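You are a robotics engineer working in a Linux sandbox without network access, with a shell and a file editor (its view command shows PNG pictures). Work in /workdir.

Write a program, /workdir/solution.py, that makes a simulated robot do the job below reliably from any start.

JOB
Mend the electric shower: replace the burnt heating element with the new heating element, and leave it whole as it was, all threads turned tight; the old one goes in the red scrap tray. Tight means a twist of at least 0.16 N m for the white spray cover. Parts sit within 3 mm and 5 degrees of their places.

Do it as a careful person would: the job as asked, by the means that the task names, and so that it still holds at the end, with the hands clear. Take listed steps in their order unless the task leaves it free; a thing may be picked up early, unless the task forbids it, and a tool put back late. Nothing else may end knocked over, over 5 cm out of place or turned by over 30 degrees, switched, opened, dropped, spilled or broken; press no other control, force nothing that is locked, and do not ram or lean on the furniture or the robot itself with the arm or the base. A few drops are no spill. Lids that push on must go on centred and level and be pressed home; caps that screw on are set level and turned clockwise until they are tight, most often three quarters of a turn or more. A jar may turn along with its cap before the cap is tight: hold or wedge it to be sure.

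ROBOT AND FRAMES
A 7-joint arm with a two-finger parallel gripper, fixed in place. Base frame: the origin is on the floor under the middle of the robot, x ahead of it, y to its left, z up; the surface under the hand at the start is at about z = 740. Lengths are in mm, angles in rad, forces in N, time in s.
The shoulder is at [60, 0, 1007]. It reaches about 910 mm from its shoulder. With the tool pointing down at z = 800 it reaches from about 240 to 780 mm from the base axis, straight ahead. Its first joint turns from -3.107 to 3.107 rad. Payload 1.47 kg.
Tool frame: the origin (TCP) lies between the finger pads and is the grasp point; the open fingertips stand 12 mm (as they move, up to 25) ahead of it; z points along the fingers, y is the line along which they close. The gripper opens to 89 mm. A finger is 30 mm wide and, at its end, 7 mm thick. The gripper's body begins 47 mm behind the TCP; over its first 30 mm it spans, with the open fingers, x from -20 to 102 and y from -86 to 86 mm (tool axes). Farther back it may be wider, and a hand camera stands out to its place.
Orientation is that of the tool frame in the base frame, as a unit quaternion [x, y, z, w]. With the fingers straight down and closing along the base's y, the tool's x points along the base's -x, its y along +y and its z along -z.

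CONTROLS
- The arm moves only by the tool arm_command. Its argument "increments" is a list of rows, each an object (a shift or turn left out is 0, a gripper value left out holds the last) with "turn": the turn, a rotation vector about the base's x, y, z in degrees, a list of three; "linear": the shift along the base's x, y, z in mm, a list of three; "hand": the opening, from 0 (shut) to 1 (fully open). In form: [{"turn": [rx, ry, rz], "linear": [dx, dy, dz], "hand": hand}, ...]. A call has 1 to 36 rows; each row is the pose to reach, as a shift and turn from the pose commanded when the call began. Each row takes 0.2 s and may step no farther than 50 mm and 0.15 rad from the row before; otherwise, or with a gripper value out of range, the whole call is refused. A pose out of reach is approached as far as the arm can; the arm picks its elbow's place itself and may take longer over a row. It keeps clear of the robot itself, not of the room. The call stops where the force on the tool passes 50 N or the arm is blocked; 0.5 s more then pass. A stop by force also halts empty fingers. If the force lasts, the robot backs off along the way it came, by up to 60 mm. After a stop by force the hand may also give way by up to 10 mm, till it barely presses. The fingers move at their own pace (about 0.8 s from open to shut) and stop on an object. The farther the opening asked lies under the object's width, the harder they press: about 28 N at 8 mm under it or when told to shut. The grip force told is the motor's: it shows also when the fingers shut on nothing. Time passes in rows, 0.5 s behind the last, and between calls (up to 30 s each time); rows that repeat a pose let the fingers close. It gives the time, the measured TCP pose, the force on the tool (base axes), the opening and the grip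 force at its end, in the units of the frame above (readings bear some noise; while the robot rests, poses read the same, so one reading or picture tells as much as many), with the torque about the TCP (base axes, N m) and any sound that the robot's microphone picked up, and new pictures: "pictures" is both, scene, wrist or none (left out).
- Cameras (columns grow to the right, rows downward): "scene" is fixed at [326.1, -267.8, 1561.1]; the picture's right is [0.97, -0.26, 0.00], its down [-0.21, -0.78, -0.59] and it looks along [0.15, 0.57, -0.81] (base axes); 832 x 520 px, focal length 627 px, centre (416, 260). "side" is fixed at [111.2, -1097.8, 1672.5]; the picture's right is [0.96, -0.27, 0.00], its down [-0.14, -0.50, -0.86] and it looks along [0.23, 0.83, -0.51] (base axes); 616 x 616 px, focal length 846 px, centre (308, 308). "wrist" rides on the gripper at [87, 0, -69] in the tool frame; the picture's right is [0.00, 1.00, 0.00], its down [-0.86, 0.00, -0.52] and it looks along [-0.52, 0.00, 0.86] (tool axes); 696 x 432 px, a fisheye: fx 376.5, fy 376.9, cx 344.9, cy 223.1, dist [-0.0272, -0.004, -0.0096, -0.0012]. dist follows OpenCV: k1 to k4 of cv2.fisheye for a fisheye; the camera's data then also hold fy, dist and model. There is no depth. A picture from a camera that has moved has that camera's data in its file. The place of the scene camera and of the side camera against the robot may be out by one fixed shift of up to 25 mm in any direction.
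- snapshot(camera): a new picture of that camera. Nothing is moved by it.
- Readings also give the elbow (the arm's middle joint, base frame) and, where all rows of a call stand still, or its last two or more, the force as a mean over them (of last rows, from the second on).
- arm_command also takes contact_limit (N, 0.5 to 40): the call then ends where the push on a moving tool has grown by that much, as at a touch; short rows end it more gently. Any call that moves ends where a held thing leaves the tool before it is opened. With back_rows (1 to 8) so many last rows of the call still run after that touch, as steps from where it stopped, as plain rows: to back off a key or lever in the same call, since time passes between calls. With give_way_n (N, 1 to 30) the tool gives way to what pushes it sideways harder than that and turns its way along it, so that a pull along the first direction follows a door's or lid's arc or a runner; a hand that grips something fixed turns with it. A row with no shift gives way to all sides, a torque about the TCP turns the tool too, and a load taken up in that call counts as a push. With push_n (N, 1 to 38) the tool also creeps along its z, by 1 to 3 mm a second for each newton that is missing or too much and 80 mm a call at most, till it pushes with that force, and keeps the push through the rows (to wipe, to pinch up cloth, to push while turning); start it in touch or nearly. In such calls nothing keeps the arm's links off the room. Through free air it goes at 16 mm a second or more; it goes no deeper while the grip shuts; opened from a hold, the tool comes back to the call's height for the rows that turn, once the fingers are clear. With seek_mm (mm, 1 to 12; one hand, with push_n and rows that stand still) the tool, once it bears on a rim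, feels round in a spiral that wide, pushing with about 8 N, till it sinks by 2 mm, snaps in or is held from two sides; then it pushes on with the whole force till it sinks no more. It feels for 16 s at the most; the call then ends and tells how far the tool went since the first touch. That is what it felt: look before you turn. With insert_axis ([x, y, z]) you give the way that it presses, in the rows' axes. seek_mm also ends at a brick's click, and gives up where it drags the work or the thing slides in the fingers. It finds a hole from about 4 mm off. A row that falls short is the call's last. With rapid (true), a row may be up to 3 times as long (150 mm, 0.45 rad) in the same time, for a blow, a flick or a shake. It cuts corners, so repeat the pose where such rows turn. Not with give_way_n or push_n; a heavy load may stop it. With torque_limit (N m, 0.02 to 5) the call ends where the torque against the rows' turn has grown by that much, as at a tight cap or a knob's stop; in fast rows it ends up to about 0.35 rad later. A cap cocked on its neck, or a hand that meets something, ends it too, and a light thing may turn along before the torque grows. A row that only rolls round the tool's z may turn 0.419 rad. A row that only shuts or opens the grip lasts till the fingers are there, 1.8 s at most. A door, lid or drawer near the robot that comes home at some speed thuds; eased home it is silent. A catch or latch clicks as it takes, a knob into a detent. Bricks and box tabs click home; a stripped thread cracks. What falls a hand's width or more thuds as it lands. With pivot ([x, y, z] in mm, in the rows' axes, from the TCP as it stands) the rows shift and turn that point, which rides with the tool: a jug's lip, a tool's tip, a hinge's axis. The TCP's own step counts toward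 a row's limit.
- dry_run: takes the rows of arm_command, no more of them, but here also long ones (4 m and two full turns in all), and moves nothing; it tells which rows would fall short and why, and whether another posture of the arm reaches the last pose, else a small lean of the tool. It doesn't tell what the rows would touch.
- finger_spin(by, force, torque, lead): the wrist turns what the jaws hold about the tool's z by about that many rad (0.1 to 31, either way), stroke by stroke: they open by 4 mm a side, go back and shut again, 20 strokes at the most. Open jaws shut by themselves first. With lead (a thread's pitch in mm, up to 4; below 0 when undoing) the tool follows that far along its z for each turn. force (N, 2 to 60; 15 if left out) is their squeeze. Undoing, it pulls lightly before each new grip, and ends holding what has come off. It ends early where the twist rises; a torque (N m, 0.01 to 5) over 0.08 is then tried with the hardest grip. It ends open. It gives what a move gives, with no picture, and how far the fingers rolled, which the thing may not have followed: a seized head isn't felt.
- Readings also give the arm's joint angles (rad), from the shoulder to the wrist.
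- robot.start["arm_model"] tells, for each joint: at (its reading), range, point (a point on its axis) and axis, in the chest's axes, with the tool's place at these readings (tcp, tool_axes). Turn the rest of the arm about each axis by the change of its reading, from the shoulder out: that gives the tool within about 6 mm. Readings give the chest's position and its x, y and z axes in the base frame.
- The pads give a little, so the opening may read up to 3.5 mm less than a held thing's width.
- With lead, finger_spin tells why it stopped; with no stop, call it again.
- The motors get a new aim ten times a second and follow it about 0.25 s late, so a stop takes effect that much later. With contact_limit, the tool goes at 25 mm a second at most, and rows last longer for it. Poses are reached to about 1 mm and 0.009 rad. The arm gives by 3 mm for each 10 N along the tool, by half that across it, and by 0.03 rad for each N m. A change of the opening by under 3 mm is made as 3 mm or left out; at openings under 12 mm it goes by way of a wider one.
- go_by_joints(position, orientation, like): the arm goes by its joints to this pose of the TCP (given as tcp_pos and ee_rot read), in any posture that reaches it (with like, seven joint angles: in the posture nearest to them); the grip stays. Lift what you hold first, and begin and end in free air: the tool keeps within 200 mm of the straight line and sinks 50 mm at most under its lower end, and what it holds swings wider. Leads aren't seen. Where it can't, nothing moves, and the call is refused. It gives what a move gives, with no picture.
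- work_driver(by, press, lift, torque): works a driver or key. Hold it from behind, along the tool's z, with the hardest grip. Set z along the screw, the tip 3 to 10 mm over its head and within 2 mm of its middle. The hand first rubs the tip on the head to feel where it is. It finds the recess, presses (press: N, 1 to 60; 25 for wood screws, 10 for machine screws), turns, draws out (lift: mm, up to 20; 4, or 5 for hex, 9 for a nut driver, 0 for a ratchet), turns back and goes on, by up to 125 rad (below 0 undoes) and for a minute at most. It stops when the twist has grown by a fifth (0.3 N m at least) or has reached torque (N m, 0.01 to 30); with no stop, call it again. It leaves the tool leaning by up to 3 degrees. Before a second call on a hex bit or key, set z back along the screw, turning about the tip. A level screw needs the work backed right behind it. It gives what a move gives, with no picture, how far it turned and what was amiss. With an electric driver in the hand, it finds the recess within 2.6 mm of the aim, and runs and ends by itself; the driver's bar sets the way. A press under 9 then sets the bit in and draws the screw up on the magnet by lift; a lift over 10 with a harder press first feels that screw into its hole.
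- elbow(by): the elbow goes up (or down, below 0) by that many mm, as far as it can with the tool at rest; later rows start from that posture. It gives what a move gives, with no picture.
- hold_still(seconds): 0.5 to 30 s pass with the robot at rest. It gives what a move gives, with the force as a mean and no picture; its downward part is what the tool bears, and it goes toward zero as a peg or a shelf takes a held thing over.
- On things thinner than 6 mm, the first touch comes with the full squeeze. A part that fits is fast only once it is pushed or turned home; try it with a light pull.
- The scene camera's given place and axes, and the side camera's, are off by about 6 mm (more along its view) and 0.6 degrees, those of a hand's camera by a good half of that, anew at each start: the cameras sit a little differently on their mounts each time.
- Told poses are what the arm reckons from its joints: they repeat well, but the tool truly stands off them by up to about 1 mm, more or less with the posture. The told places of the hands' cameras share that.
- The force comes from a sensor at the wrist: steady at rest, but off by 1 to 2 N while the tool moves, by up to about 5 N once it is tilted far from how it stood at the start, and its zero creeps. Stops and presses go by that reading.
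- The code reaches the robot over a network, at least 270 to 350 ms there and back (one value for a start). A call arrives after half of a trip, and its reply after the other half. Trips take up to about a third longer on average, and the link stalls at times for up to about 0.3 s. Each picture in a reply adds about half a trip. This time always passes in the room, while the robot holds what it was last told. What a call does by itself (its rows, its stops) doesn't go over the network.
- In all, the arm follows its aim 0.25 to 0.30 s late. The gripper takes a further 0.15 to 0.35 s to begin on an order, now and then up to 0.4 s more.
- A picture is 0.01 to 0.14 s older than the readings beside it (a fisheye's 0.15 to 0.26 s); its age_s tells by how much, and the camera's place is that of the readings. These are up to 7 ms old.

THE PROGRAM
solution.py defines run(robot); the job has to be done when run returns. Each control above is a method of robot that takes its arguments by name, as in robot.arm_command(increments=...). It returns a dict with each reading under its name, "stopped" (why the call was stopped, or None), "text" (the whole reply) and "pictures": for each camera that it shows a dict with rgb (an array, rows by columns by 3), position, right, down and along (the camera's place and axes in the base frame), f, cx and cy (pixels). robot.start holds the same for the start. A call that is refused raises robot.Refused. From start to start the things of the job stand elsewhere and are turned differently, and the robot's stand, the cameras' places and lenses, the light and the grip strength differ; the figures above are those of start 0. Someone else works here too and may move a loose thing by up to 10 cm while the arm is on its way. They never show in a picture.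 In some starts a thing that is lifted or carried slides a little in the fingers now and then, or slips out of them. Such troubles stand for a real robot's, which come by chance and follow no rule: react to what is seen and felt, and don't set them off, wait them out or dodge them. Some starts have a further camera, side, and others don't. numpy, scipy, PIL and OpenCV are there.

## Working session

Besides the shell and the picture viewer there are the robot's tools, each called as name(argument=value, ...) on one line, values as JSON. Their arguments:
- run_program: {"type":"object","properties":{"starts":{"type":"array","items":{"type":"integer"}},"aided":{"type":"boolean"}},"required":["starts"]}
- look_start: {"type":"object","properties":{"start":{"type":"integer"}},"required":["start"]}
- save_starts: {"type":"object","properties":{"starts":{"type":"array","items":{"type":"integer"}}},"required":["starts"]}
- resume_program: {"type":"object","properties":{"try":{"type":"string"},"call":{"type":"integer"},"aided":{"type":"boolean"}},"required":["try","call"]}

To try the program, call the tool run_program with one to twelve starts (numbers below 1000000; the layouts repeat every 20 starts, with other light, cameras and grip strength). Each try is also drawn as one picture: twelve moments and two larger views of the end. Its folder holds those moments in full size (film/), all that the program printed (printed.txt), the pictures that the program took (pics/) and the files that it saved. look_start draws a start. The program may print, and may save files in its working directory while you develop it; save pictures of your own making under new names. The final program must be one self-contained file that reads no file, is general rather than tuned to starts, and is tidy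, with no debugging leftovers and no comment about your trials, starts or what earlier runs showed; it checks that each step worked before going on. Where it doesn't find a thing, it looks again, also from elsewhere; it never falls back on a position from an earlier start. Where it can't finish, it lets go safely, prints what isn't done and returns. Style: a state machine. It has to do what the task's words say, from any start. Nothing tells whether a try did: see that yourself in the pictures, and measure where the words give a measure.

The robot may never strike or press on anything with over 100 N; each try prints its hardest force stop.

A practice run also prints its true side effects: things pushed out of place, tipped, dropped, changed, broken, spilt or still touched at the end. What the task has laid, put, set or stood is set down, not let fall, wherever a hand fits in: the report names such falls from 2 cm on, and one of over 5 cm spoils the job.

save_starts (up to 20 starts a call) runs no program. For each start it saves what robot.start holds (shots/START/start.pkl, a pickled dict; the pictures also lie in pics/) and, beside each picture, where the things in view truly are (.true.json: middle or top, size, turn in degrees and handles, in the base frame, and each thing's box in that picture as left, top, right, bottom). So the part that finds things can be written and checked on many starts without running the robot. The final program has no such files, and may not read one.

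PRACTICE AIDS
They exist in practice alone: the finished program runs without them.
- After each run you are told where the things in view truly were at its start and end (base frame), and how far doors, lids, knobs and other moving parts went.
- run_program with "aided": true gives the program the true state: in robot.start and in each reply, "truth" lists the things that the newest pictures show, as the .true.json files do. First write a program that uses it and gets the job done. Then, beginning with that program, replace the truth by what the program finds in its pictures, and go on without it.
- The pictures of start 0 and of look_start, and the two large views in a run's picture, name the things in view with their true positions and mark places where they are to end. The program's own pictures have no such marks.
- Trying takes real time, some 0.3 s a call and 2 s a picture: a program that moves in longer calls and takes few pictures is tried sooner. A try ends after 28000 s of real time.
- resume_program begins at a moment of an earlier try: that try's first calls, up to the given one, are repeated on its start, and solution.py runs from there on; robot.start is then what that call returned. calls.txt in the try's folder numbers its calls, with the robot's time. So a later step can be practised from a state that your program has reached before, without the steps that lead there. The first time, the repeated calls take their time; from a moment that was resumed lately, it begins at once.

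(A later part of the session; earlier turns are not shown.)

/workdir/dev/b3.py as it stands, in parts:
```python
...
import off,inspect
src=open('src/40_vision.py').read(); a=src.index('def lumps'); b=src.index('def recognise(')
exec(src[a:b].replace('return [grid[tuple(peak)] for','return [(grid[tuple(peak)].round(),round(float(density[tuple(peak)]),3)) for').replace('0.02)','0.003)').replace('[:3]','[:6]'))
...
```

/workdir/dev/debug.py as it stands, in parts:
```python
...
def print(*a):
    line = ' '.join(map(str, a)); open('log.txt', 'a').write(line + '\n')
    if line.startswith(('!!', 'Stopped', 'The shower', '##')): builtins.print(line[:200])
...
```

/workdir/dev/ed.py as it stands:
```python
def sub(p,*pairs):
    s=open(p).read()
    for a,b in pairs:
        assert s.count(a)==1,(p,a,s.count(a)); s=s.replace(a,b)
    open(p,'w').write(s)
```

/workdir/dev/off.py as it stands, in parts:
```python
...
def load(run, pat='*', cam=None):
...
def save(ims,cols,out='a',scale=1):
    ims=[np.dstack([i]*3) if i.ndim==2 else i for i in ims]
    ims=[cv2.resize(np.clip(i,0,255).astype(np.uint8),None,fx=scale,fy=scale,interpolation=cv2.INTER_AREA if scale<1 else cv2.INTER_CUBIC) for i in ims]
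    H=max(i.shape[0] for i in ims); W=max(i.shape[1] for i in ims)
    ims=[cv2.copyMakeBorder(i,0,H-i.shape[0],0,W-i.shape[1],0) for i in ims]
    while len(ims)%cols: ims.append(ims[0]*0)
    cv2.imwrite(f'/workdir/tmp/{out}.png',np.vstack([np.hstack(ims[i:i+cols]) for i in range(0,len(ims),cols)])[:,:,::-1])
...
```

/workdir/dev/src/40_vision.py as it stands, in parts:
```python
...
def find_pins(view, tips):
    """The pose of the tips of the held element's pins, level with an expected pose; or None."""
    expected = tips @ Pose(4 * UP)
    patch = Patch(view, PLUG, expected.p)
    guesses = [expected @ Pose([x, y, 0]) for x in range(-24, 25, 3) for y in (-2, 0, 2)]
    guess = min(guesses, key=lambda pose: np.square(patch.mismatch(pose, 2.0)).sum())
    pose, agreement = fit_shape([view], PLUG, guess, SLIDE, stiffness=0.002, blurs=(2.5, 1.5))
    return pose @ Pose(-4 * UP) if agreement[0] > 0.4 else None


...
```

run_program(starts=[505,548,549,550,551,552,553,554,555,556], aided=true)

```text
start 505: the program ran to its end; ended at 741 s after 321 calls; force stops 0; side effects: none; picture: runs/052_start505/film.png
truly, at the start (base frame, mm): new heating element middle [432.0, 463.0, 749.0], turned 164.0 degrees; white spray cover middle [570.0, 250.0, 850.0], turned -90.0 degrees; red scrap tray top [531.0, -6.0, 744.0], turned -58.0 degrees
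truly, at the end (base frame, mm): new heating element middle [570.0, 250.0, 838.0], turned 92.0 degrees; white spray cover middle [570.0, 250.0, 850.0], turned 162.0 degrees; burnt heating element middle [535.0, -11.0, 753.0], turned 31.0 degrees; red scrap tray top [531.0, -6.0, 744.0], turned -58.0 degrees; element board middle [510.0, 440.0, 749.0], turned -90.0 degrees; red scrap tray middle [531.0, -6.0, 754.0], turned -58.0 degrees; leaflet middle [818.0, 508.0, 873.0], turned -97.0 degrees
The shower is mended.

start 548: the program ran to its end; ended at 751 s after 329 calls; force stops 0; side effects: none; picture: runs/052_start548/film.png
truly, at the start (base frame, mm): new heating element middle [472.0, 357.0, 749.0], turned 151.0 degrees; white spray cover middle [570.0, 350.0, 850.0], turned -90.0 degrees; red scrap tray top [593.0, 170.0, 744.0], turned -79.0 degrees; red scrap tray middle [593.0, 170.0, 754.0], turned -79.0 degrees
truly, at the end (base frame, mm): new heating element middle [570.0, 350.0, 838.0], turned 91.0 degrees; white spray cover middle [570.0, 350.0, 850.0], turned 153.0 degrees; burnt heating element middle [596.0, 163.0, 753.0], turned 11.0 degrees; red scrap tray top [593.0, 171.0, 744.0], turned -79.0 degrees; red scrap tray middle [593.0, 171.0, 754.0], turned -79.0 degrees; element board middle [510.0, 540.0, 749.0], turned -90.0 degrees; leaflet middle [827.0, 621.0, 873.0], turned -80.0 degrees
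!! 3 plug: the part has slipped from the fingers | p [290. 358. 816.] op 0 call 183
The shower is mended.

start 549: the program ran to its end; ended at 682 s after 312 calls; force stops 0; side effects: none; picture: runs/052_start549/film.png
truly, at the start (base frame, mm): new heating element middle [541.0, 152.0, 749.0], turned 85.0 degrees; white spray cover middle [570.0, 50.0, 850.0], turned -90.0 degrees; red scrap tray top [626.0, -150.0, 744.0], turned -75.0 degrees; red scrap tray middle [626.0, -150.0, 754.0], turned -75.0 degrees
truly, at the end (base frame, mm): new heating element middle [570.0, 50.0, 838.0], turned 89.0 degrees; white spray cover middle [570.0, 50.0, 850.0], turned -3.0 degrees; burnt heating element middle [630.0, -158.0, 753.0], turned 15.0 degrees; red scrap tray top [626.0, -150.0, 744.0], turned -75.0 degrees; element board middle [510.0, 240.0, 749.0], turned -90.0 degrees; red scrap tray middle [626.0, -150.0, 754.0], turned -75.0 degrees; leaflet middle [785.0, 385.0, 873.0], turned -91.0 degrees
The shower is mended.

start 550: the program ran to its end; ended at 713 s after 314 calls; force stops 0; side effects: none; picture: runs/052_start550/film.png
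truly, at the start (base frame, mm): new heating element middle [525.0, 455.0, 749.0], turned -87.0 degrees; white spray cover middle [570.0, 350.0, 850.0], turned -90.0 degrees; red scrap tray top [402.0, 239.0, 744.0], turned -116.0 degrees
truly, at the end (base frame, mm): new heating element middle [570.0, 350.0, 838.0], turned 88.0 degrees; white spray cover middle [570.0, 350.0, 850.0], turned 153.0 degrees; burnt heating element middle [408.0, 233.0, 753.0], turned 51.0 degrees; red scrap tray top [402.0, 239.0, 744.0], turned -116.0 degrees; red scrap tray middle [402.0, 239.0, 754.0], turned -116.0 degrees; element board middle [510.0, 540.0, 749.0], turned -90.0 degrees; leaflet middle [805.0, 634.0, 873.0], turned -89.0 degrees
The shower is mended.

start 551: the program ran to its end; ended at 816 s after 351 calls; force stops 0; side effects: none; picture: runs/052_start551/film.png
truly, at the start (base frame, mm): new heating element middle [444.0, 453.0, 749.0], turned 71.0 degrees; white spray cover middle [570.0, 300.0, 850.0], turned -90.0 degrees; red scrap tray top [461.0, 107.0, 744.0], turned -122.0 degrees
truly, at the end (base frame, mm): new heating element middle [570.0, 300.0, 838.0], turned 90.0 degrees; white spray cover middle [570.0, 300.0, 850.0], turned 118.0 degrees; burnt heating element middle [467.0, 113.0, 753.0], turned 148.0 degrees; red scrap tray top [461.0, 107.0, 744.0], turned -122.0 degrees; element board middle [510.0, 490.0, 749.0], turned -90.0 degrees; red scrap tray middle [461.0, 107.0, 754.0], turned -122.0 degrees; leaflet middle [831.0, 429.0, 873.0], turned -83.0 degrees
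!! 3 pick: the new heating element has moved | p [443. 520. 885.] op 88 call 166
The shower is mended.

start 552: the program ran to its end; ended at 656 s after 279 calls; force stops 0; side effects: none; picture: runs/052_start552/film.png
truly, at the start (base frame, mm): new heating element middle [599.0, 438.0, 749.0], turned -119.0 degrees; white spray cover middle [570.0, 250.0, 850.0], turned -90.0 degrees; red scrap tray top [417.0, 95.0, 744.0], turned -122.0 degrees; red scrap tray middle [417.0, 95.0, 754.0], turned -122.0 degrees
truly, at the end (base frame, mm): new heating element middle [570.0, 250.0, 838.0], turned 90.0 degrees; white spray cover middle [570.0, 250.0, 850.0], turned 159.0 degrees; burnt heating element middle [425.0, 103.0, 753.0], turned 148.0 degrees; red scrap tray top [417.0, 95.0, 744.0], turned -122.0 degrees; element board middle [510.0, 440.0, 749.0], turned -90.0 degrees; red scrap tray middle [417.0, 95.0, 754.0], turned -122.0 degrees; leaflet middle [849.0, 430.0, 873.0], turned -82.0 degrees
The shower is mended.

start 553: the program ran to its end; ended at 775 s after 340 calls; force stops 0; side effects: none; picture: runs/052_start553/film.png
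truly, at the start (base frame, mm): new heating element middle [604.0, 521.0, 749.0], turned -71.0 degrees; white spray cover middle [570.0, 350.0, 850.0], turned -90.0 degrees; red scrap tray top [419.0, 161.0, 744.0], turned -111.0 degrees; red scrap tray middle [419.0, 161.0, 754.0], turned -111.0 degrees
truly, at the end (base frame, mm): new heating element middle [570.0, 350.0, 838.0], turned 92.0 degrees; white spray cover middle [570.0, 350.0, 850.0], turned 153.0 degrees; burnt heating element middle [423.0, 164.0, 753.0], turned 158.0 degrees; red scrap tray top [419.0, 161.0, 744.0], turned -111.0 degrees; leaflet middle [779.0, 471.0, 873.0], turned -82.0 degrees; element board middle [510.0, 540.0, 749.0], turned -90.0 degrees; red scrap tray middle [419.0, 161.0, 754.0], turned -111.0 degrees
!! 5 pick: the grip missed the spray cover | p [320. 389. 845.] op 0 call 259
The shower is mended.

start 554: the program ran to its end; ended at 724 s after 327 calls; force stops 0; side effects: none; picture: runs/052_start554/film.png
truly, at the start (base frame, mm): new heating element middle [594.0, 604.0, 749.0], turned -46.0 degrees; white spray cover middle [570.0, 400.0, 850.0], turned -90.0 degrees; red scrap tray top [521.0, 170.0, 744.0], turned -87.0 degrees; red scrap tray middle [521.0, 170.0, 754.0], turned -87.0 degrees
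truly, at the end (base frame, mm): new heating element middle [570.0, 400.0, 838.0], turned 90.0 degrees; white spray cover middle [570.0, 400.0, 850.0], turned 152.0 degrees; burnt heating element middle [523.0, 161.0, 753.0], turned 4.0 degrees; red scrap tray top [521.0, 170.0, 744.0], turned -87.0 degrees; element board middle [510.0, 590.0, 749.0], turned -90.0 degrees; red scrap tray middle [521.0, 170.0, 754.0], turned -87.0 degrees; leaflet middle [845.0, 591.0, 873.0], turned -86.0 degrees
The shower is mended.

start 555: the program ran to its end; ended at 655 s after 281 calls; force stops 0; side effects: none; picture: runs/052_start555/film.png
truly, at the start (base frame, mm): new heating element middle [473.0, 317.0, 749.0], turned -19.0 degrees; white spray cover middle [570.0, 300.0, 850.0], turned -90.0 degrees; red scrap tray top [509.0, 115.0, 744.0], turned -99.0 degrees; red scrap tray middle [509.0, 115.0, 754.0], turned -99.0 degrees
truly, at the end (base frame, mm): new heating element middle [570.0, 300.0, 838.0], turned 90.0 degrees; white spray cover middle [570.0, 300.0, 850.0], turned 158.0 degrees; burnt heating element middle [514.0, 112.0, 753.0], turned 82.0 degrees; red scrap tray top [509.0, 115.0, 744.0], turned -99.0 degrees; red scrap tray middle [509.0, 115.0, 754.0], turned -99.0 degrees; element board middle [510.0, 490.0, 749.0], turned -90.0 degrees; leaflet middle [879.0, 538.0, 873.0], turned -92.0 degrees
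The shower is mended.

start 556: the program ran to its end; ended at 807 s after 367 calls; force stops 0; side effects: none; picture: runs/052_start556/film.png
truly, at the start (base frame, mm): new heating element middle [437.0, 349.0, 749.0], turned -108.0 degrees; white spray cover middle [570.0, 250.0, 850.0], turned -90.0 degrees; red scrap tray top [505.0, 56.0, 744.0], turned -119.0 degrees
truly, at the end (base frame, mm): new heating element middle [570.0, 250.0, 838.0], turned 89.0 degrees; white spray cover middle [570.0, 250.0, 850.0], turned 155.0 degrees; burnt heating element middle [501.0, 45.0, 753.0], turned -29.0 degrees; red scrap tray top [505.0, 56.0, 744.0], turned -119.0 degrees; element board middle [510.0, 440.0, 749.0], turned -90.0 degrees; red scrap tray middle [505.0, 56.0, 754.0], turned -119.0 degrees; leaflet middle [867.0, 526.0, 873.0], turned -94.0 degrees
!! 3 plug: the pins or their holes are not seen | p [550. 250. 886.] op 20 call 162
The shower is mended.
```

```bash
cd /workdir/runs; grep -v '^   q' 052_start556/log.txt | grep -B12 -A3 '3 plug: the pins' | cut -c1-190; ls 052_start556 | grep plug; cd ../dev;  python3 - <<'EOF'
from off import *
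vs=load('052_start556','plug-find_holes')
save([v.rgb for v in vs],2,'a',1)
EOF
```

```text
   grasp [408.51 358.89 769.01] pitch 55 heading -18 38 20 cost -2.0 feel ready
   UNWIND [471.5 336.  885.9] [ 1.65  0.56 -1.12  1.89  0.58  1.05  0.76]
   unwound [ 0.75  0.05 -0.07  1.57  0.    1.52 -0.01]
   measure 26 new heating element at [437.1 349.8 749.7] tilt 90.0 err [0.1 0.8 0.7] (yaw -108.0 tilt 90) agree [0.82 0.66]
   grasp [408.43 359.32 769.01] pitch 55 heading -18 38 20 cost -2.0 feel ready
   touch -0.2 [408.1 359.7 766.4] F [-2.   1.3 -0.8]
   shut 19.9 gf 28.1 p [408.1 359.3 768.4]
== plug new t=377 call 154
   tap True [550.3 286.4 868.2] aimed [550.59 286.2  859.92] F [-1.5  0.8 -0.1] 
   touch 0.3 [550.3 286.4 868.2] F [-1.5  0.8 -0.1]
   pins 27 None [0.1] ([582.0, 249.0, 855.0], 12)
   holes [-0.61  0.05  0.  ]
!! 3 plug: the pins or their holes are not seen | p [550. 250. 886.] op 20 call 162
== recover new t=399 call 162
== park new t=401 call 163
   parking [320.  250.  740.7] heading -66 pitch 55
027_plug-find_holes.pkl
032_plug-find_holes.pkl
033_plug-find_holes.pkl
034_plug-find_holes.pkl
```

View /workdir/tmp/a.png

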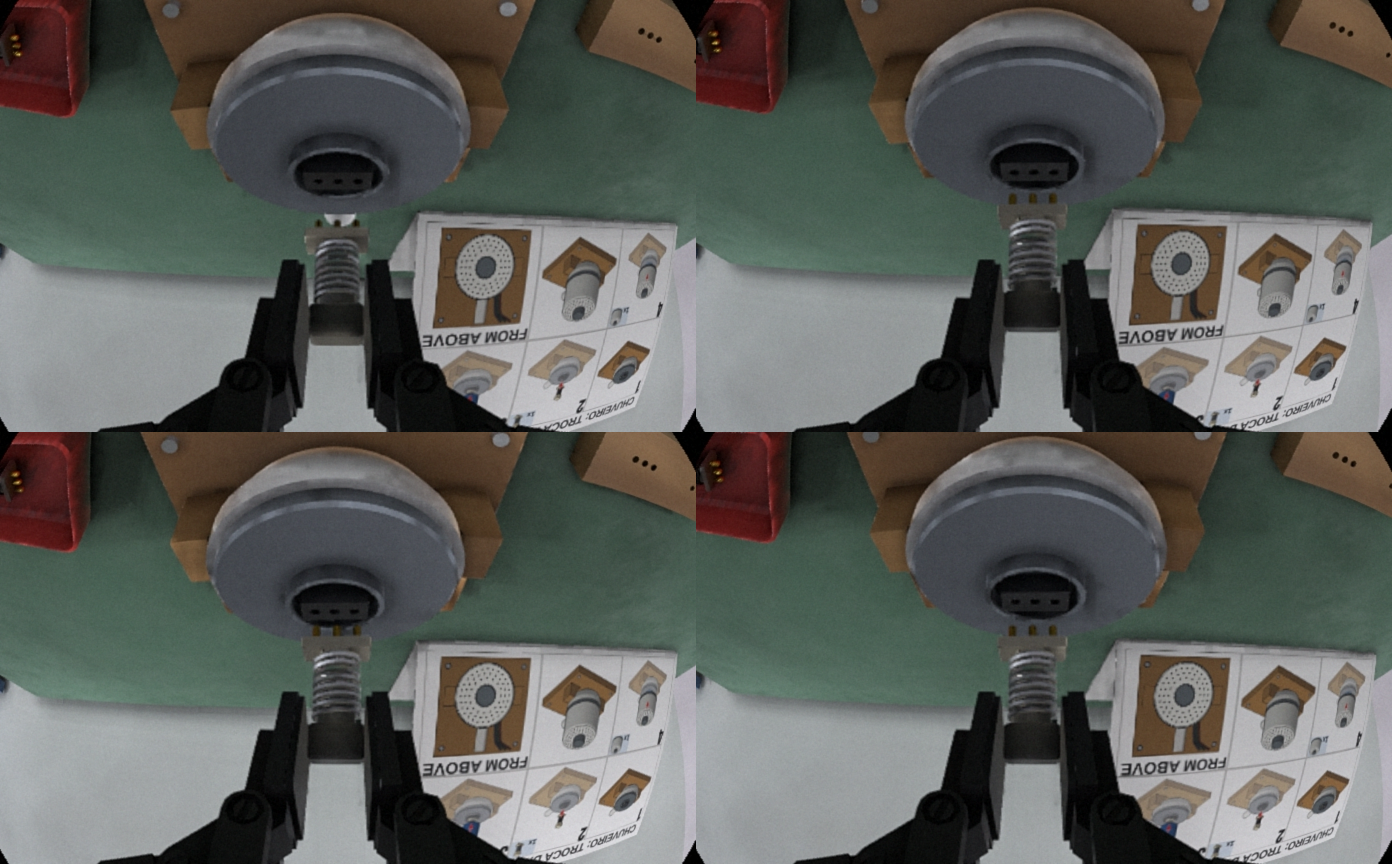

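```bash
cd /workdir/runs; grep -v '^   q' 052_start556/log.txt | sed -n '/plug new t=4/,/press new/p' | cut -c1-150; echo; for r in 05[12]_*; do echo -n "$r: "; grep -c '   tap' $r/log.txt; done
```

```text
== plug new t=458 call 185
   tap True [550.9 285.7 872.5] aimed [550.59 286.2  859.92] F [-1.3  1.  -0.4] 
   touch 4.6 [550.9 285.7 872.5] F [-1.3  1.  -0.4]
   pins 32 (array([ 2.5 , -0.26,  0.  ]), array([17.57, -0.27, 63.12])) [0.44] ([571.0, 249.0, 855.0], 1)
   holes [-0.78 -0.16  0.  ]
   tap True [548.6 250.7 880. ] aimed [548.34 250.31 876.98] F [-1.4  0.9 -0.9] 
   pins 33 (array([-3.51,  0.12,  0.  ]), array([19.51, -0.17, 59.78])) [0.48] ([568.0, 251.0, 853.0], 2)
   holes [-0.22 -0.    0.  ]
   tap True [552.4 249.9 881.4] aimed [552.41 250.37 875.36] F [-1.3  1.  -0.3] 
   tap True [551.2 250.9 881.3] aimed [551.66 250.37 875.36] F [-1.5  0.9 -0.1] 
   tap True [554.  250.4 881.4] aimed [553.41 250.37 875.36] F [-1.3  0.7  0. ] 
   tap True [552.9 250.  881.4] aimed [552.41 250.62 875.36] F [-1.3  0.9 -0.3] 
   pins 34 (array([ 3.42, -0.15,  0.  ]), array([17.63, -0.3 , 63.07])) [0.42] ([572.0, 249.0, 855.0], 1)
   holes [-0.53  0.    0.  ]
   tap False [548.5 250.8 876.6] aimed [548.68 250.5  876.98] F [-0.8  1.  -0.9] 
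   tap True [548.7 251.  874.9] aimed [548.68 250.5  869.98] F [-1.   0.6  0.6] 
   release new heating element [548.7 251.  874.9] T -0.09
== press new t=560 call 251

051_start523: 3
051_start524: 3
051_start529: 3
051_start530: 3
052_start505: 4
052_start548: 3
052_start549: 4
052_start550: 3
052_start551: 3
052_start552: 3
052_start553: 3
052_start554: 3
052_start555: 3
052_start556: 9
```

run_program(starts=[557,558,559,560,561,562,563,564,566,567], aided=true)

```text
start 557: the program ran to its end; ended at 698 s after 312 calls; force stops 0; side effects: none; picture: runs/053_start557/film.png
truly, at the start (base frame, mm): new heating element middle [457.0, 364.0, 749.0], turned -32.0 degrees; white spray cover middle [570.0, 350.0, 850.0], turned -90.0 degrees; red scrap tray top [580.0, 101.0, 744.0], turned -57.0 degrees; red scrap tray middle [580.0, 101.0, 754.0], turned -57.0 degrees
truly, at the end (base frame, mm): new heating element middle [570.0, 350.0, 838.0], turned 90.0 degrees; white spray cover middle [570.0, 350.0, 850.0], turned 145.0 degrees; burnt heating element middle [587.0, 95.0, 753.0], turned 32.0 degrees; red scrap tray top [580.0, 101.0, 744.0], turned -57.0 degrees; element board middle [510.0, 540.0, 749.0], turned -90.0 degrees; red scrap tray middle [580.0, 101.0, 754.0], turned -57.0 degrees; leaflet middle [788.0, 628.0, 873.0], turned -78.0 degrees
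!! 5 pick: the grip missed the spray cover | p [420.  31. 845.] op 0 call 225
The shower is mended.

start 558: the program ran to its end; ended at 661 s after 295 calls; force stops 0; side effects: none; picture: runs/053_start558/film.png
truly, at the start (base frame, mm): new heating element middle [435.0, 387.0, 749.0], turned -11.0 degrees; white spray cover middle [570.0, 250.0, 850.0], turned -90.0 degrees; red scrap tray top [471.0, 55.0, 744.0], turned -100.0 degrees; element board middle [510.0, 440.0, 749.0], turned -90.0 degrees
truly, at the end (base frame, mm): new heating element middle [570.0, 250.0, 838.0], turned 90.0 degrees; white spray cover middle [570.0, 250.0, 850.0], turned 162.0 degrees; burnt heating element middle [470.0, 44.0, 753.0], turned -12.0 degrees; red scrap tray top [471.0, 55.0, 744.0], turned -100.0 degrees; element board middle [510.0, 440.0, 749.0], turned -90.0 degrees; red scrap tray middle [471.0, 55.0, 754.0], turned -100.0 degrees; leaflet middle [771.0, 449.0, 873.0], turned -82.0 degrees
The shower is mended.

start 559: the program ran to its end; ended at 696 s after 303 calls; force stops 0; side effects: none; picture: runs/053_start559/film.png
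truly, at the start (base frame, mm): new heating element middle [464.0, 341.0, 749.0], turned -61.0 degrees; white spray cover middle [570.0, 250.0, 850.0], turned -90.0 degrees; red scrap tray top [425.0, 50.0, 744.0], turned -110.0 degrees
truly, at the end (base frame, mm): new heating element middle [570.0, 250.0, 838.0], turned 90.0 degrees; white spray cover middle [570.0, 250.0, 850.0], turned 160.0 degrees; burnt heating element middle [428.0, 54.0, 753.0], turned 160.0 degrees; red scrap tray top [425.0, 50.0, 744.0], turned -110.0 degrees; element board middle [510.0, 440.0, 749.0], turned -90.0 degrees; red scrap tray middle [425.0, 50.0, 754.0], turned -110.0 degrees; leaflet middle [808.0, 478.0, 873.0], turned -79.0 degrees
The shower is mended.

start 560: the program ran to its end; ended at 797 s after 344 calls; force stops 0; side effects: none; picture: runs/053_start560/film.png
truly, at the start (base frame, mm): new heating element middle [483.0, 226.0, 754.0], turned -98.0 degrees; white spray cover middle [570.0, 150.0, 850.0], turned -90.0 degrees; red scrap tray top [458.0, 16.0, 744.0], turned -60.0 degrees; element board middle [510.0, 340.0, 749.0], turned -90.0 degrees; red scrap tray middle [458.0, 16.0, 754.0], turned -60.0 degrees
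truly, at the end (base frame, mm): new heating element middle [570.0, 150.0, 838.0], turned 91.0 degrees; white spray cover middle [570.0, 150.0, 850.0], turned 171.0 degrees; burnt heating element middle [461.0, 8.0, 753.0], turned 29.0 degrees; red scrap tray top [458.0, 16.0, 744.0], turned -60.0 degrees; red scrap tray middle [458.0, 16.0, 754.0], turned -60.0 degrees; element board middle [510.0, 340.0, 749.0], turned -90.0 degrees; leaflet middle [778.0, 399.0, 873.0], turned -81.0 degrees
The shower is mended.

start 561: the program ran to its end; ended at 689 s after 302 calls; force stops 0; side effects: none; picture: runs/053_start561/film.png
truly, at the start (base frame, mm): new heating element middle [618.0, 488.0, 749.0], turned 41.0 degrees; white spray cover middle [570.0, 350.0, 850.0], turned -90.0 degrees; red scrap tray top [441.0, 206.0, 744.0], turned -123.0 degrees; red scrap tray middle [441.0, 206.0, 754.0], turned -123.0 degrees
truly, at the end (base frame, mm): new heating element middle [570.0, 350.0, 838.0], turned 90.0 degrees; white spray cover middle [570.0, 350.0, 850.0], turned 149.0 degrees; burnt heating element middle [445.0, 214.0, 753.0], turned 148.0 degrees; red scrap tray top [441.0, 206.0, 744.0], turned -123.0 degrees; red scrap tray middle [441.0, 206.0, 754.0], turned -123.0 degrees; element board middle [510.0, 540.0, 749.0], turned -90.0 degrees; leaflet middle [813.0, 429.0, 873.0], turned -85.0 degrees
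The shower is mended.

start 562: the program ran to its end; ended at 723 s after 300 calls; force stops 0; side effects: none; picture: runs/053_start562/film.png
truly, at the start (base frame, mm): new heating element middle [470.0, 303.0, 749.0], turned -178.0 degrees; white spray cover middle [570.0, 250.0, 850.0], turned -90.0 degrees; red scrap tray top [484.0, 68.0, 744.0], turned -55.0 degrees; red scrap tray middle [484.0, 68.0, 754.0], turned -55.0 degrees
truly, at the end (base frame, mm): new heating element middle [570.0, 250.0, 838.0], turned 91.0 degrees; white spray cover middle [570.0, 250.0, 850.0], turned 159.0 degrees; burnt heating element middle [484.0, 74.0, 753.0], turned -147.0 degrees; red scrap tray top [484.0, 68.0, 744.0], turned -55.0 degrees; red scrap tray middle [484.0, 68.0, 754.0], turned -55.0 degrees; element board middle [510.0, 440.0, 749.0], turned -90.0 degrees; leaflet middle [843.0, 413.0, 873.0], turned -79.0 degrees
The shower is mended.

start 563: the program ran to its end; ended at 946 s after 410 calls; force stops 0; side effects: none; picture: runs/053_start563/film.png
truly, at the start (base frame, mm): new heating element middle [578.0, 621.0, 749.0], turned 125.0 degrees; white spray cover middle [570.0, 400.0, 850.0], turned -90.0 degrees; red scrap tray top [397.0, 313.0, 744.0], turned -105.0 degrees; red scrap tray middle [397.0, 313.0, 754.0], turned -105.0 degrees
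truly, at the end (base frame, mm): new heating element middle [570.0, 400.0, 838.0], turned 90.0 degrees; white spray cover middle [570.0, 400.0, 850.0], turned 152.0 degrees; burnt heating element middle [401.0, 319.0, 753.0], turned 166.0 degrees; red scrap tray top [397.0, 313.0, 744.0], turned -105.0 degrees; red scrap tray middle [397.0, 313.0, 754.0], turned -105.0 degrees; element board middle [510.0, 590.0, 749.0], turned -90.0 degrees; leaflet middle [829.0, 517.0, 873.0], turned -85.0 degrees
!! 0 park: the part has slipped from the fingers | p [ 516.  430. 1011.] op 0 call 87
!! 3 plug: the part has slipped from the fingers | p [428.  58. 817.] op 0 call 213
!! 3 pick: the part has slipped from the fingers | p [407.  80. 809.] op 0 call 231
The shower is mended.

start 564: the program ran to its end; ended at 728 s after 322 calls; force stops 0; side effects: none; picture: runs/053_start564/film.png
truly, at the start (base frame, mm): new heating element middle [449.0, -140.0, 749.0], turned 102.0 degrees; white spray cover middle [570.0, -350.0, 850.0], turned -90.0 degrees; red scrap tray top [448.0, -526.0, 744.0], turned -101.0 degrees
truly, at the end (base frame, mm): new heating element middle [570.0, -350.0, 838.0], turned 92.0 degrees; white spray cover middle [570.0, -350.0, 850.0], turned -140.0 degrees; burnt heating element middle [453.0, -517.0, 753.0], turned 169.0 degrees; red scrap tray top [448.0, -526.0, 744.0], turned -101.0 degrees; element board middle [510.0, -160.0, 749.0], turned -90.0 degrees; red scrap tray middle [448.0, -526.0, 754.0], turned -101.0 degrees; leaflet middle [763.0, -21.0, 873.0], turned -96.0 degrees
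The shower is mended.

start 566: the program ran to its end; ended at 740 s after 325 calls; force stops 0; side effects: none; picture: runs/053_start566/film.png
truly, at the start (base frame, mm): new heating element middle [434.0, 400.0, 749.0], turned -102.0 degrees; white spray cover middle [570.0, 250.0, 850.0], turned -90.0 degrees; red scrap tray top [527.0, 59.0, 744.0], turned -125.0 degrees; red scrap tray middle [527.0, 59.0, 754.0], turned -125.0 degrees
truly, at the end (base frame, mm): new heating element middle [570.0, 250.0, 838.0], turned 91.0 degrees; white spray cover middle [570.0, 250.0, 850.0], turned 163.0 degrees; burnt heating element middle [519.0, 52.0, 753.0], turned -33.0 degrees; red scrap tray top [527.0, 59.0, 744.0], turned -125.0 degrees; red scrap tray middle [527.0, 59.0, 754.0], turned -125.0 degrees; element board middle [510.0, 440.0, 749.0], turned -90.0 degrees; leaflet middle [853.0, 424.0, 873.0], turned -91.0 degrees
!! 5 pick: the spray cover has moved | p [ 343. -257.  986.] op 89 call 248
The shower is mended.

start 567: the program ran to its end; ended at 775 s after 344 calls; force stops 0; side effects: none; picture: runs/053_start567/film.png
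truly, at the start (base frame, mm): new heating element middle [618.0, 399.0, 749.0], turned 88.0 degrees; white spray cover middle [570.0, 300.0, 850.0], turned -90.0 degrees; red scrap tray top [559.0, 86.0, 744.0], turned -123.0 degrees; red scrap tray middle [559.0, 86.0, 754.0], turned -123.0 degrees
truly, at the end (base frame, mm): new heating element middle [570.0, 300.0, 838.0], turned 89.0 degrees; white spray cover middle [570.0, 300.0, 850.0], turned 155.0 degrees; burnt heating element middle [555.0, 80.0, 753.0], turned -32.0 degrees; red scrap tray top [559.0, 86.0, 744.0], turned -123.0 degrees; element board middle [510.0, 490.0, 749.0], turned -90.0 degrees; red scrap tray middle [559.0, 86.0, 754.0], turned -123.0 degrees; leaflet middle [809.0, 599.0, 873.0], turned -81.0 degrees
The shower is mended.
```

```bash
cd /workdir/runs; du -sh /workdir/runs; df -h /workdir | tail -1; grep -v '^   q' 053_start563/log.txt | grep -A14 '0 park: the part' | cut -c1-170
```

```text
9.6G	/workdir/runs
/dev/vda        252G   12G   71G  14% /
!! 0 park: the part has slipped from the fingers | p [ 516.  430. 1011.] op 0 call 87
    : [216.9, 124.9, 1225.9] | joints allow a turn about the tool's z of: [1.571, -4.887] | 
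== recover spray t=237 call 87
   release spray cover [ 515.9  430.4 1011.1] T 0.01
== locate spray t=243 call 90
   examined 19 spray cover at [570.2 400.3 856.2] tilt 0.1 err [0.2 0.3 0.2] (yaw 95.0 tilt 0) agree [0.77 0.27]
   examined 22 spray cover at [570.1 399.9 856.2] tilt 0.3 err [ 0.1 -0.1  0.2] (yaw 95.0 tilt 0) agree [0.77 0.27]
== unscrew spray t=268 call 102
   measure 22 spray cover at [569.9 399.8 856.2] tilt 0.3 err [-0.1 -0.2  0.2] (yaw 95.0 tilt 0) 
== park spray t=295 call 116
   parking [340.  530.  740.7] heading 0 pitch -0
   in hand True 23 [ 0.45  0.17 32.65] pitch 0.2 at [340.  530.4 817.4] tilt 0.2 err [0.  0.4 0.4] (yaw 146.0 tilt 0) [0.77 0.27]
   touch 0.0 [340.  531.  850.4] F [ 0.1 -0.3  0.3]
   release spray cover [340.  531.  850.4] T 0.0
== locate spray t=309 call 123
```

run_program(starts=[568,569,570,571,572,573,574,575,576,577], aided=true)

```text
start 568: the program ran to its end; ended at 745 s after 306 calls; force stops 0; side effects: none; picture: runs/054_start568/film.png
truly, at the start (base frame, mm): new heating element middle [472.0, 357.0, 749.0], turned 151.0 degrees; white spray cover middle [570.0, 350.0, 850.0], turned -90.0 degrees; red scrap tray top [593.0, 170.0, 744.0], turned -79.0 degrees
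truly, at the end (base frame, mm): new heating element middle [570.0, 350.0, 838.0], turned 91.0 degrees; white spray cover middle [570.0, 350.0, 850.0], turned 152.0 degrees; burnt heating element middle [595.0, 167.0, 753.0], turned 15.0 degrees; red scrap tray top [593.0, 171.0, 744.0], turned -79.0 degrees; red scrap tray middle [593.0, 171.0, 754.0], turned -79.0 degrees; element board middle [510.0, 540.0, 749.0], turned -90.0 degrees; leaflet middle [827.0, 622.0, 873.0], turned -80.0 degrees
The shower is mended.

start 569: the program ran to its end; ended at 750 s after 326 calls; force stops 0; side effects: none; picture: runs/054_start569/film.png
truly, at the start (base frame, mm): new heating element middle [541.0, 153.0, 749.0], turned 85.0 degrees; white spray cover middle [570.0, 50.0, 850.0], turned -90.0 degrees; red scrap tray top [626.0, -150.0, 744.0], turned -75.0 degrees
truly, at the end (base frame, mm): new heating element middle [570.0, 50.0, 838.0], turned 89.0 degrees; white spray cover middle [570.0, 50.0, 850.0], turned 177.0 degrees; burnt heating element middle [627.0, -160.0, 753.0], turned 15.0 degrees; red scrap tray top [626.0, -150.0, 744.0], turned -75.0 degrees; element board middle [510.0, 240.0, 749.0], turned -90.0 degrees; red scrap tray middle [626.0, -150.0, 754.0], turned -75.0 degrees; leaflet middle [785.0, 385.0, 873.0], turned -91.0 degrees
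!! 5 pick: the part has slipped from the fingers | p [ 420. -169.  884.] op 29 call 249
The shower is mended.

start 570: the program ran to its end; ended at 718 s after 325 calls; force stops 0; side effects: none; picture: runs/054_start570/film.png
truly, at the start (base frame, mm): new heating element middle [525.0, 455.0, 749.0], turned -87.0 degrees; white spray cover middle [570.0, 350.0, 850.0], turned -90.0 degrees; red scrap tray top [402.0, 239.0, 744.0], turned -116.0 degrees; red scrap tray middle [402.0, 239.0, 754.0], turned -116.0 degrees
truly, at the end (base frame, mm): new heating element middle [570.0, 350.0, 838.0], turned 91.0 degrees; white spray cover middle [570.0, 350.0, 850.0], turned 151.0 degrees; burnt heating element middle [405.0, 247.0, 753.0], turned 154.0 degrees; red scrap tray top [402.0, 239.0, 744.0], turned -116.0 degrees; red scrap tray middle [402.0, 239.0, 754.0], turned -116.0 degrees; element board middle [510.0, 540.0, 749.0], turned -90.0 degrees; leaflet middle [806.0, 634.0, 873.0], turned -89.0 degrees
The shower is mended.

start 571: the program ran to its end; ended at 800 s after 362 calls; force stops 0; side effects: none; picture: runs/054_start571/film.png
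truly, at the start (base frame, mm): new heating element middle [444.0, 453.0, 749.0], turned 71.0 degrees; white spray cover middle [570.0, 300.0, 850.0], turned -90.0 degrees; red scrap tray top [461.0, 107.0, 744.0], turned -122.0 degrees
truly, at the end (base frame, mm): new heating element middle [570.0, 300.0, 838.0], turned 90.0 degrees; white spray cover middle [570.0, 300.0, 850.0], turned 151.0 degrees; burnt heating element middle [469.0, 114.0, 753.0], turned 148.0 degrees; red scrap tray top [461.0, 107.0, 744.0], turned -122.0 degrees; element board middle [510.0, 490.0, 749.0], turned -90.0 degrees; red scrap tray middle [461.0, 107.0, 754.0], turned -122.0 degrees; leaflet middle [831.0, 429.0, 873.0], turned -83.0 degrees
The shower is mended.

start 572: the program ran to its end; ended at 708 s after 320 calls; force stops 0; side effects: none; picture: runs/054_start572/film.png
truly, at the start (base frame, mm): new heating element middle [599.0, 438.0, 749.0], turned -119.0 degrees; white spray cover middle [570.0, 250.0, 850.0], turned -90.0 degrees; red scrap tray top [417.0, 95.0, 744.0], turned -122.0 degrees
truly, at the end (base frame, mm): new heating element middle [570.0, 250.0, 838.0], turned 88.0 degrees; white spray cover middle [570.0, 250.0, 850.0], turned 160.0 degrees; burnt heating element middle [421.0, 104.0, 753.0], turned 148.0 degrees; red scrap tray top [417.0, 95.0, 744.0], turned -122.0 degrees; element board middle [510.0, 440.0, 749.0], turned -90.0 degrees; red scrap tray middle [417.0, 95.0, 754.0], turned -122.0 degrees; leaflet middle [849.0, 430.0, 873.0], turned -82.0 degrees
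!! 3 plug: the pins or their holes are not seen | p [550. 250. 885.] op 20 call 163
The shower is mended.

start 573: the program ran to its end; ended at 683 s after 299 calls; force stops 0; side effects: none; picture: runs/054_start573/film.png
truly, at the start (base frame, mm): new heating element middle [604.0, 521.0, 749.0], turned -71.0 degrees; white spray cover middle [570.0, 350.0, 850.0], turned -90.0 degrees; red scrap tray top [419.0, 161.0, 744.0], turned -111.0 degrees; red scrap tray middle [419.0, 161.0, 754.0], turned -111.0 degrees
truly, at the end (base frame, mm): new heating element middle [570.0, 350.0, 838.0], turned 89.0 degrees; white spray cover middle [570.0, 350.0, 850.0], turned 152.0 degrees; burnt heating element middle [422.0, 165.0, 753.0], turned 159.0 degrees; red scrap tray top [419.0, 161.0, 744.0], turned -111.0 degrees; leaflet middle [779.0, 471.0, 873.0], turned -82.0 degrees; element board middle [510.0, 540.0, 749.0], turned -90.0 degrees; red scrap tray middle [419.0, 161.0, 754.0], turned -111.0 degrees
The shower is mended.

start 574: the program ran to its end; ended at 715 s after 317 calls; force stops 0; side effects: none; picture: runs/054_start574/film.png
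truly, at the start (base frame, mm): new heating element middle [594.0, 604.0, 749.0], turned -46.0 degrees; white spray cover middle [570.0, 400.0, 850.0], turned -90.0 degrees; red scrap tray top [521.0, 170.0, 744.0], turned -87.0 degrees; red scrap tray middle [521.0, 170.0, 754.0], turned -87.0 degrees
truly, at the end (base frame, mm): new heating element middle [570.0, 400.0, 838.0], turned 90.0 degrees; white spray cover middle [570.0, 400.0, 850.0], turned 152.0 degrees; burnt heating element middle [519.0, 163.0, 753.0], turned 1.0 degrees; red scrap tray top [521.0, 170.0, 744.0], turned -87.0 degrees; element board middle [510.0, 590.0, 749.0], turned -90.0 degrees; red scrap tray middle [521.0, 170.0, 754.0], turned -87.0 degrees; leaflet middle [845.0, 591.0, 873.0], turned -86.0 degrees
The shower is mended.

start 575: the program ran to its end; ended at 711 s after 311 calls; force stops 0; side effects: none; picture: runs/054_start575/film.png
truly, at the start (base frame, mm): new heating element middle [473.0, 317.0, 749.0], turned -19.0 degrees; white spray cover middle [570.0, 300.0, 850.0], turned -90.0 degrees; red scrap tray top [509.0, 115.0, 744.0], turned -99.0 degrees
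truly, at the end (base frame, mm): new heating element middle [570.0, 300.0, 838.0], turned 90.0 degrees; white spray cover middle [570.0, 300.0, 850.0], turned 40.0 degrees; burnt heating element middle [514.0, 112.0, 753.0], turned 82.0 degrees; red scrap tray top [509.0, 115.0, 744.0], turned -99.0 degrees; red scrap tray middle [509.0, 115.0, 754.0], turned -99.0 degrees; element board middle [510.0, 490.0, 749.0], turned -90.0 degrees; leaflet middle [879.0, 538.0, 873.0], turned -92.0 degrees
!! 0 park: the part has slipped from the fingers | p [ 552.  315. 1010.] op 0 call 96
The shower is mended.

start 576: the program ran to its end; ended at 690 s after 295 calls; force stops 0; side effects: none; picture: runs/054_start576/film.png
truly, at the start (base frame, mm): new heating element middle [437.0, 349.0, 749.0], turned -108.0 degrees; white spray cover middle [570.0, 250.0, 850.0], turned -90.0 degrees; red scrap tray top [505.0, 56.0, 744.0], turned -119.0 degrees; red scrap tray middle [505.0, 56.0, 754.0], turned -119.0 degrees
truly, at the end (base frame, mm): new heating element middle [570.0, 250.0, 838.0], turned 90.0 degrees; white spray cover middle [570.0, 250.0, 850.0], turned 159.0 degrees; burnt heating element middle [512.0, 55.0, 753.0], turned 64.0 degrees; red scrap tray top [505.0, 56.0, 744.0], turned -119.0 degrees; red scrap tray middle [505.0, 56.0, 754.0], turned -119.0 degrees; element board middle [510.0, 440.0, 749.0], turned -90.0 degrees; leaflet middle [867.0, 526.0, 873.0], turned -94.0 degrees
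The shower is mended.

start 577: the program ran to its end; ended at 796 s after 349 calls; force stops 0; side effects: none; picture: runs/054_start577/film.png
truly, at the start (base frame, mm): new heating element middle [457.0, 364.0, 749.0], turned -32.0 degrees; white spray cover middle [570.0, 350.0, 850.0], turned -90.0 degrees; red scrap tray top [580.0, 101.0, 744.0], turned -57.0 degrees; element board middle [510.0, 540.0, 749.0], turned -90.0 degrees
truly, at the end (base frame, mm): new heating element middle [570.0, 350.0, 838.0], turned 91.0 degrees; white spray cover middle [570.0, 350.0, 850.0], turned 150.0 degrees; burnt heating element middle [582.0, 98.0, 753.0], turned 29.0 degrees; red scrap tray top [580.0, 101.0, 744.0], turned -57.0 degrees; element board middle [510.0, 540.0, 749.0], turned -90.0 degrees; red scrap tray middle [580.0, 101.0, 754.0], turned -57.0 degrees; leaflet middle [788.0, 628.0, 873.0], turned -78.0 degrees
!! 3 plug: the pins or their holes are not seen | p [551. 349. 883.] op 20 call 164
!! 4 pick: the blue cup has moved | p [256. 572. 917.] op 88 call 236
The shower is mended.
```

```bash
cd /workdir/runs; for r in 054_start572 054_start577; do grep -v '^   q' $r/log.txt | grep -B4 '3 plug: the pins' | cut -c1-150; done; echo; grep -h '   pins' 05[1-4]*/log.txt | sed 's/.*) \[0/[0/; s/.*None \[/None [/' | awk '{print $1, $NF}' | tr '\n' ';'
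```

```text
   tap True [550.4 286.  867.1] aimed [550.56 286.01 859.62] F [-0.7  0.1  0.4] 
   touch -0.5 [550.4 286.  867.1] F [-0.7  0.1  0.4]
   pins 27 None [0.18] ([575.0, 250.0, 855.0], 9)
   holes [-0.68 -0.2   0.  ]
!! 3 plug: the pins or their holes are not seen | p [550. 250. 885.] op 20 call 163
   tap True [550.3 385.6 864.5] aimed [550.71 385.48 860.02] F [-0.3  0.   0.5] 
   touch -3.5 [550.3 385.6 864.5] F [-0.3  0.   0.5]
   pins 27 None [0.] ([591.0, 350.0, 853.0], 23)
   holes [-0.4  -0.03  0.  ]
!! 3 plug: the pins or their holes are not seen | p [551. 349. 883.] op 20 call 164

[0.59] 2);[0.53] 2);[0.6] 4);[0.63] 1);[0.56] 2);[0.43] 2);[0.59] 2);[0.66] 3);[0.62] 1);[0.51] 1);[0.65] 3);[0.63] 2);[0.45] 1);None 12);[0.44] 1);[0.48] 2);[0.42] 1);[0.49] 1);[0.55] 0);[0.52] 2);[0.62] 2);[0.6] 4);[0.49] 1);[0.55] 0);[0.65] 3);[0.49] 0);[0.58] 2);[0.53] 1);[0.56] 2);[0.58] 3);[0.57] 3);[0.6] 2);[0.63] 2);None 9);[0.57] 3);[0.62] 3);[0.43] 0);[0.52] 1);[0.58] 0);None 23);[0.47] 1);
```

```bash
cd /workdir/dev; export OMP_NUM_THREADS=1; python3 - <<'EOF'
from ed import sub
sub('src/40_vision.py',("if agreement[0] > 0.4 else None","if agreement[0] > 0.3 else None"))
import glob,re,collections,numpy as np
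np.set_printoptions(precision=2,suppress=True,linewidth=200)
S=collections.defaultdict(list)
for f in glob.glob('/workdir/runs/04[3-9]*/log.txt')+glob.glob('/workdir/runs/05*/log.txt'):
    run=f.split('/')[3]; state=''
    for l in open(f):
        if l.startswith('=='): state=l.split()[1]
        m=re.match(r'\s+(measure|examined) \d+ (new|burnt|blue|scrap|element) .*?(at|None).*agree \[([\d. ]+)\]',l)
        if m:
            a=[float(x) for x in m[4].split()]
            S[(m[1],m[2],m[3],state if m[1]=='measure' and state in('pick',) else 'wide' if state in ('survey','gauge') else '')].append((a[0],a[-1],run))
        m=re.match(r'\s+in hand (True|False).*\[([\d. ]+)\]$',l.rstrip())
        if m and len(m[2].split())==1: S[('inhand',m[1])].append((float(m[2]),0,run))
for k in sorted(S):
    v=sorted(S[k]); a=np.array([x[0] for x in v]); b=np.sort([x[1] for x in v])
    print(k,len(v),a[:5],'med %.2f'%np.median(a),'max %.2f'%a[-1],v[0][2], b[:3] if k[1] in('new','burnt') else '')
EOF
```

```text
('examined', 'blue', 'None', '') 1 [0.8] med 0.80 max 0.80 046_start479 
('examined', 'blue', 'at', '') 54 [0.79 0.79 0.9  0.9  0.91] med 0.92 max 0.96 046_start462 
('examined', 'burnt', 'at', '') 68 [0.63 0.64 0.64 0.64 0.64] med 0.67 max 0.99 053_start561 [0.16 0.21 0.21]
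('examined', 'new', 'at', '') 143 [0.65 0.68 0.68 0.68 0.68] med 0.81 max 0.88 044_start449 [0.   0.38 0.45]
('examined', 'scrap', 'at', '') 128 [0.86 0.87 0.87 0.87 0.87] med 0.91 max 0.98 044_start449 
('inhand', 'False') 2 [0.94 0.99] med 0.96 max 0.99 051_start529 
('inhand', 'True') 340 [0.8  0.8  0.91 0.92 0.92] med 0.98 max 1.00 046_start462 
('measure', 'blue', 'None', 'pick') 2 [0.   0.44] med 0.22 max 0.44 050_start516 
('measure', 'blue', 'at', '') 48 [0.9  0.9  0.91 0.91 0.91] med 0.92 max 0.96 051_start524 
('measure', 'blue', 'at', 'pick') 99 [0.89 0.89 0.89 0.89 0.89] med 0.95 max 0.97 046_start479 
('measure', 'burnt', 'at', '') 10 [0.63 0.64 0.65 0.67 0.67] med 0.67 max 0.83 053_start561 [0.21 0.34 0.37]
('measure', 'burnt', 'at', 'pick') 2 [0.79 0.87] med 0.83 max 0.87 046_start473 [0.   0.78]
('measure', 'element', 'at', 'wide') 147 [0.91 0.92 0.92 0.92 0.92] med 0.95 max 0.96 053_start562 
('measure', 'new', 'at', '') 136 [0.65 0.68 0.68 0.68 0.69] med 0.81 max 0.88 044_start449 [0.38 0.45 0.45]
('measure', 'new', 'at', 'pick') 135 [0.   0.   0.6  0.61 0.62] med 0.80 max 0.91 044_start420 [0. 0. 0.]
('measure', 'new', 'at', 'wide') 147 [0.57 0.59 0.63 0.65 0.65] med 0.77 max 0.84 053_start567 [0.05 0.05 0.05]
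('measure', 'scrap', 'at', '') 128 [0.86 0.87 0.87 0.87 0.87] med 0.91 max 0.98 044_start449 
('measure', 'scrap', 'at', 'wide') 147 [0.88 0.89 0.89 0.89 0.9 ] med 0.93 max 0.95 043_start427 
```

```bash
cd /workdir/dev; ls; ls src; cat build.sh; wc -l src/*.py ../solution.py
```

```text
b1.py
b2.py
b3.py
b4.py
b5.py
b6.py
b7.py
build.sh
c1.py
c2.py
c3.py
c4.py
c5.py
c6.py
c7.py
d0.py
d1.py
debug.py
debug2.py
debug_v1.py
drops.py
e1.py
e10.py
e11.py
e12.py
e2.py
e3.py
e4.py
e5.py
e6.py
e7.py
e8.py
e9.py
ed.py
exp.py
explib.py
fix6.npy
g1.py
geo.py
ik1.py
ik2.py
k1.py
k2.py
k3.py
k4.py
k5.py
l1.py
layouts.pkl
m1.py
mont.py
off.py
p1.py
q1.py
q2.py
q3.py
q4.py
r1.py
show.sh
src
src_v1
sum.sh
t1.py
t2.py
t3.py
t4.py
t5.py
u1.py
v1.py
v2.py
v3.py
w1.py
w2.py
w3.py
w4.py
w5.py
w6.py
x1.py
y1.py
y2.py
y3.py
y4.py
y5.py
10_base.py
20_arm.py
30_camera.py
40_vision.py
50_plan.py
55_scout.py
58_grip.py
60_job.py
#!/bin/bash
# build.sh final | dev | <experiment files...>
cd /workdir/dev
if [ "$1" = final ]; then cat src/*.py > ../solution.py
elif [ "$1" = dev ]; then cat src/*.py debug.py > ../solution.py
else cat src/*.py debug.py "$@" > ../solution.py; fi
python3 -m py_compile ../solution.py && wc -l ../solution.py; rm -rf ../__pycache__
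   124 src/10_base.py
   194 src/20_arm.py
   136 src/30_camera.py
   370 src/40_vision.py
   203 src/50_plan.py
   147 src/55_scout.py
    96 src/58_grip.py
   473 src/60_job.py
  1862 ../solution.py
  3605 total
```

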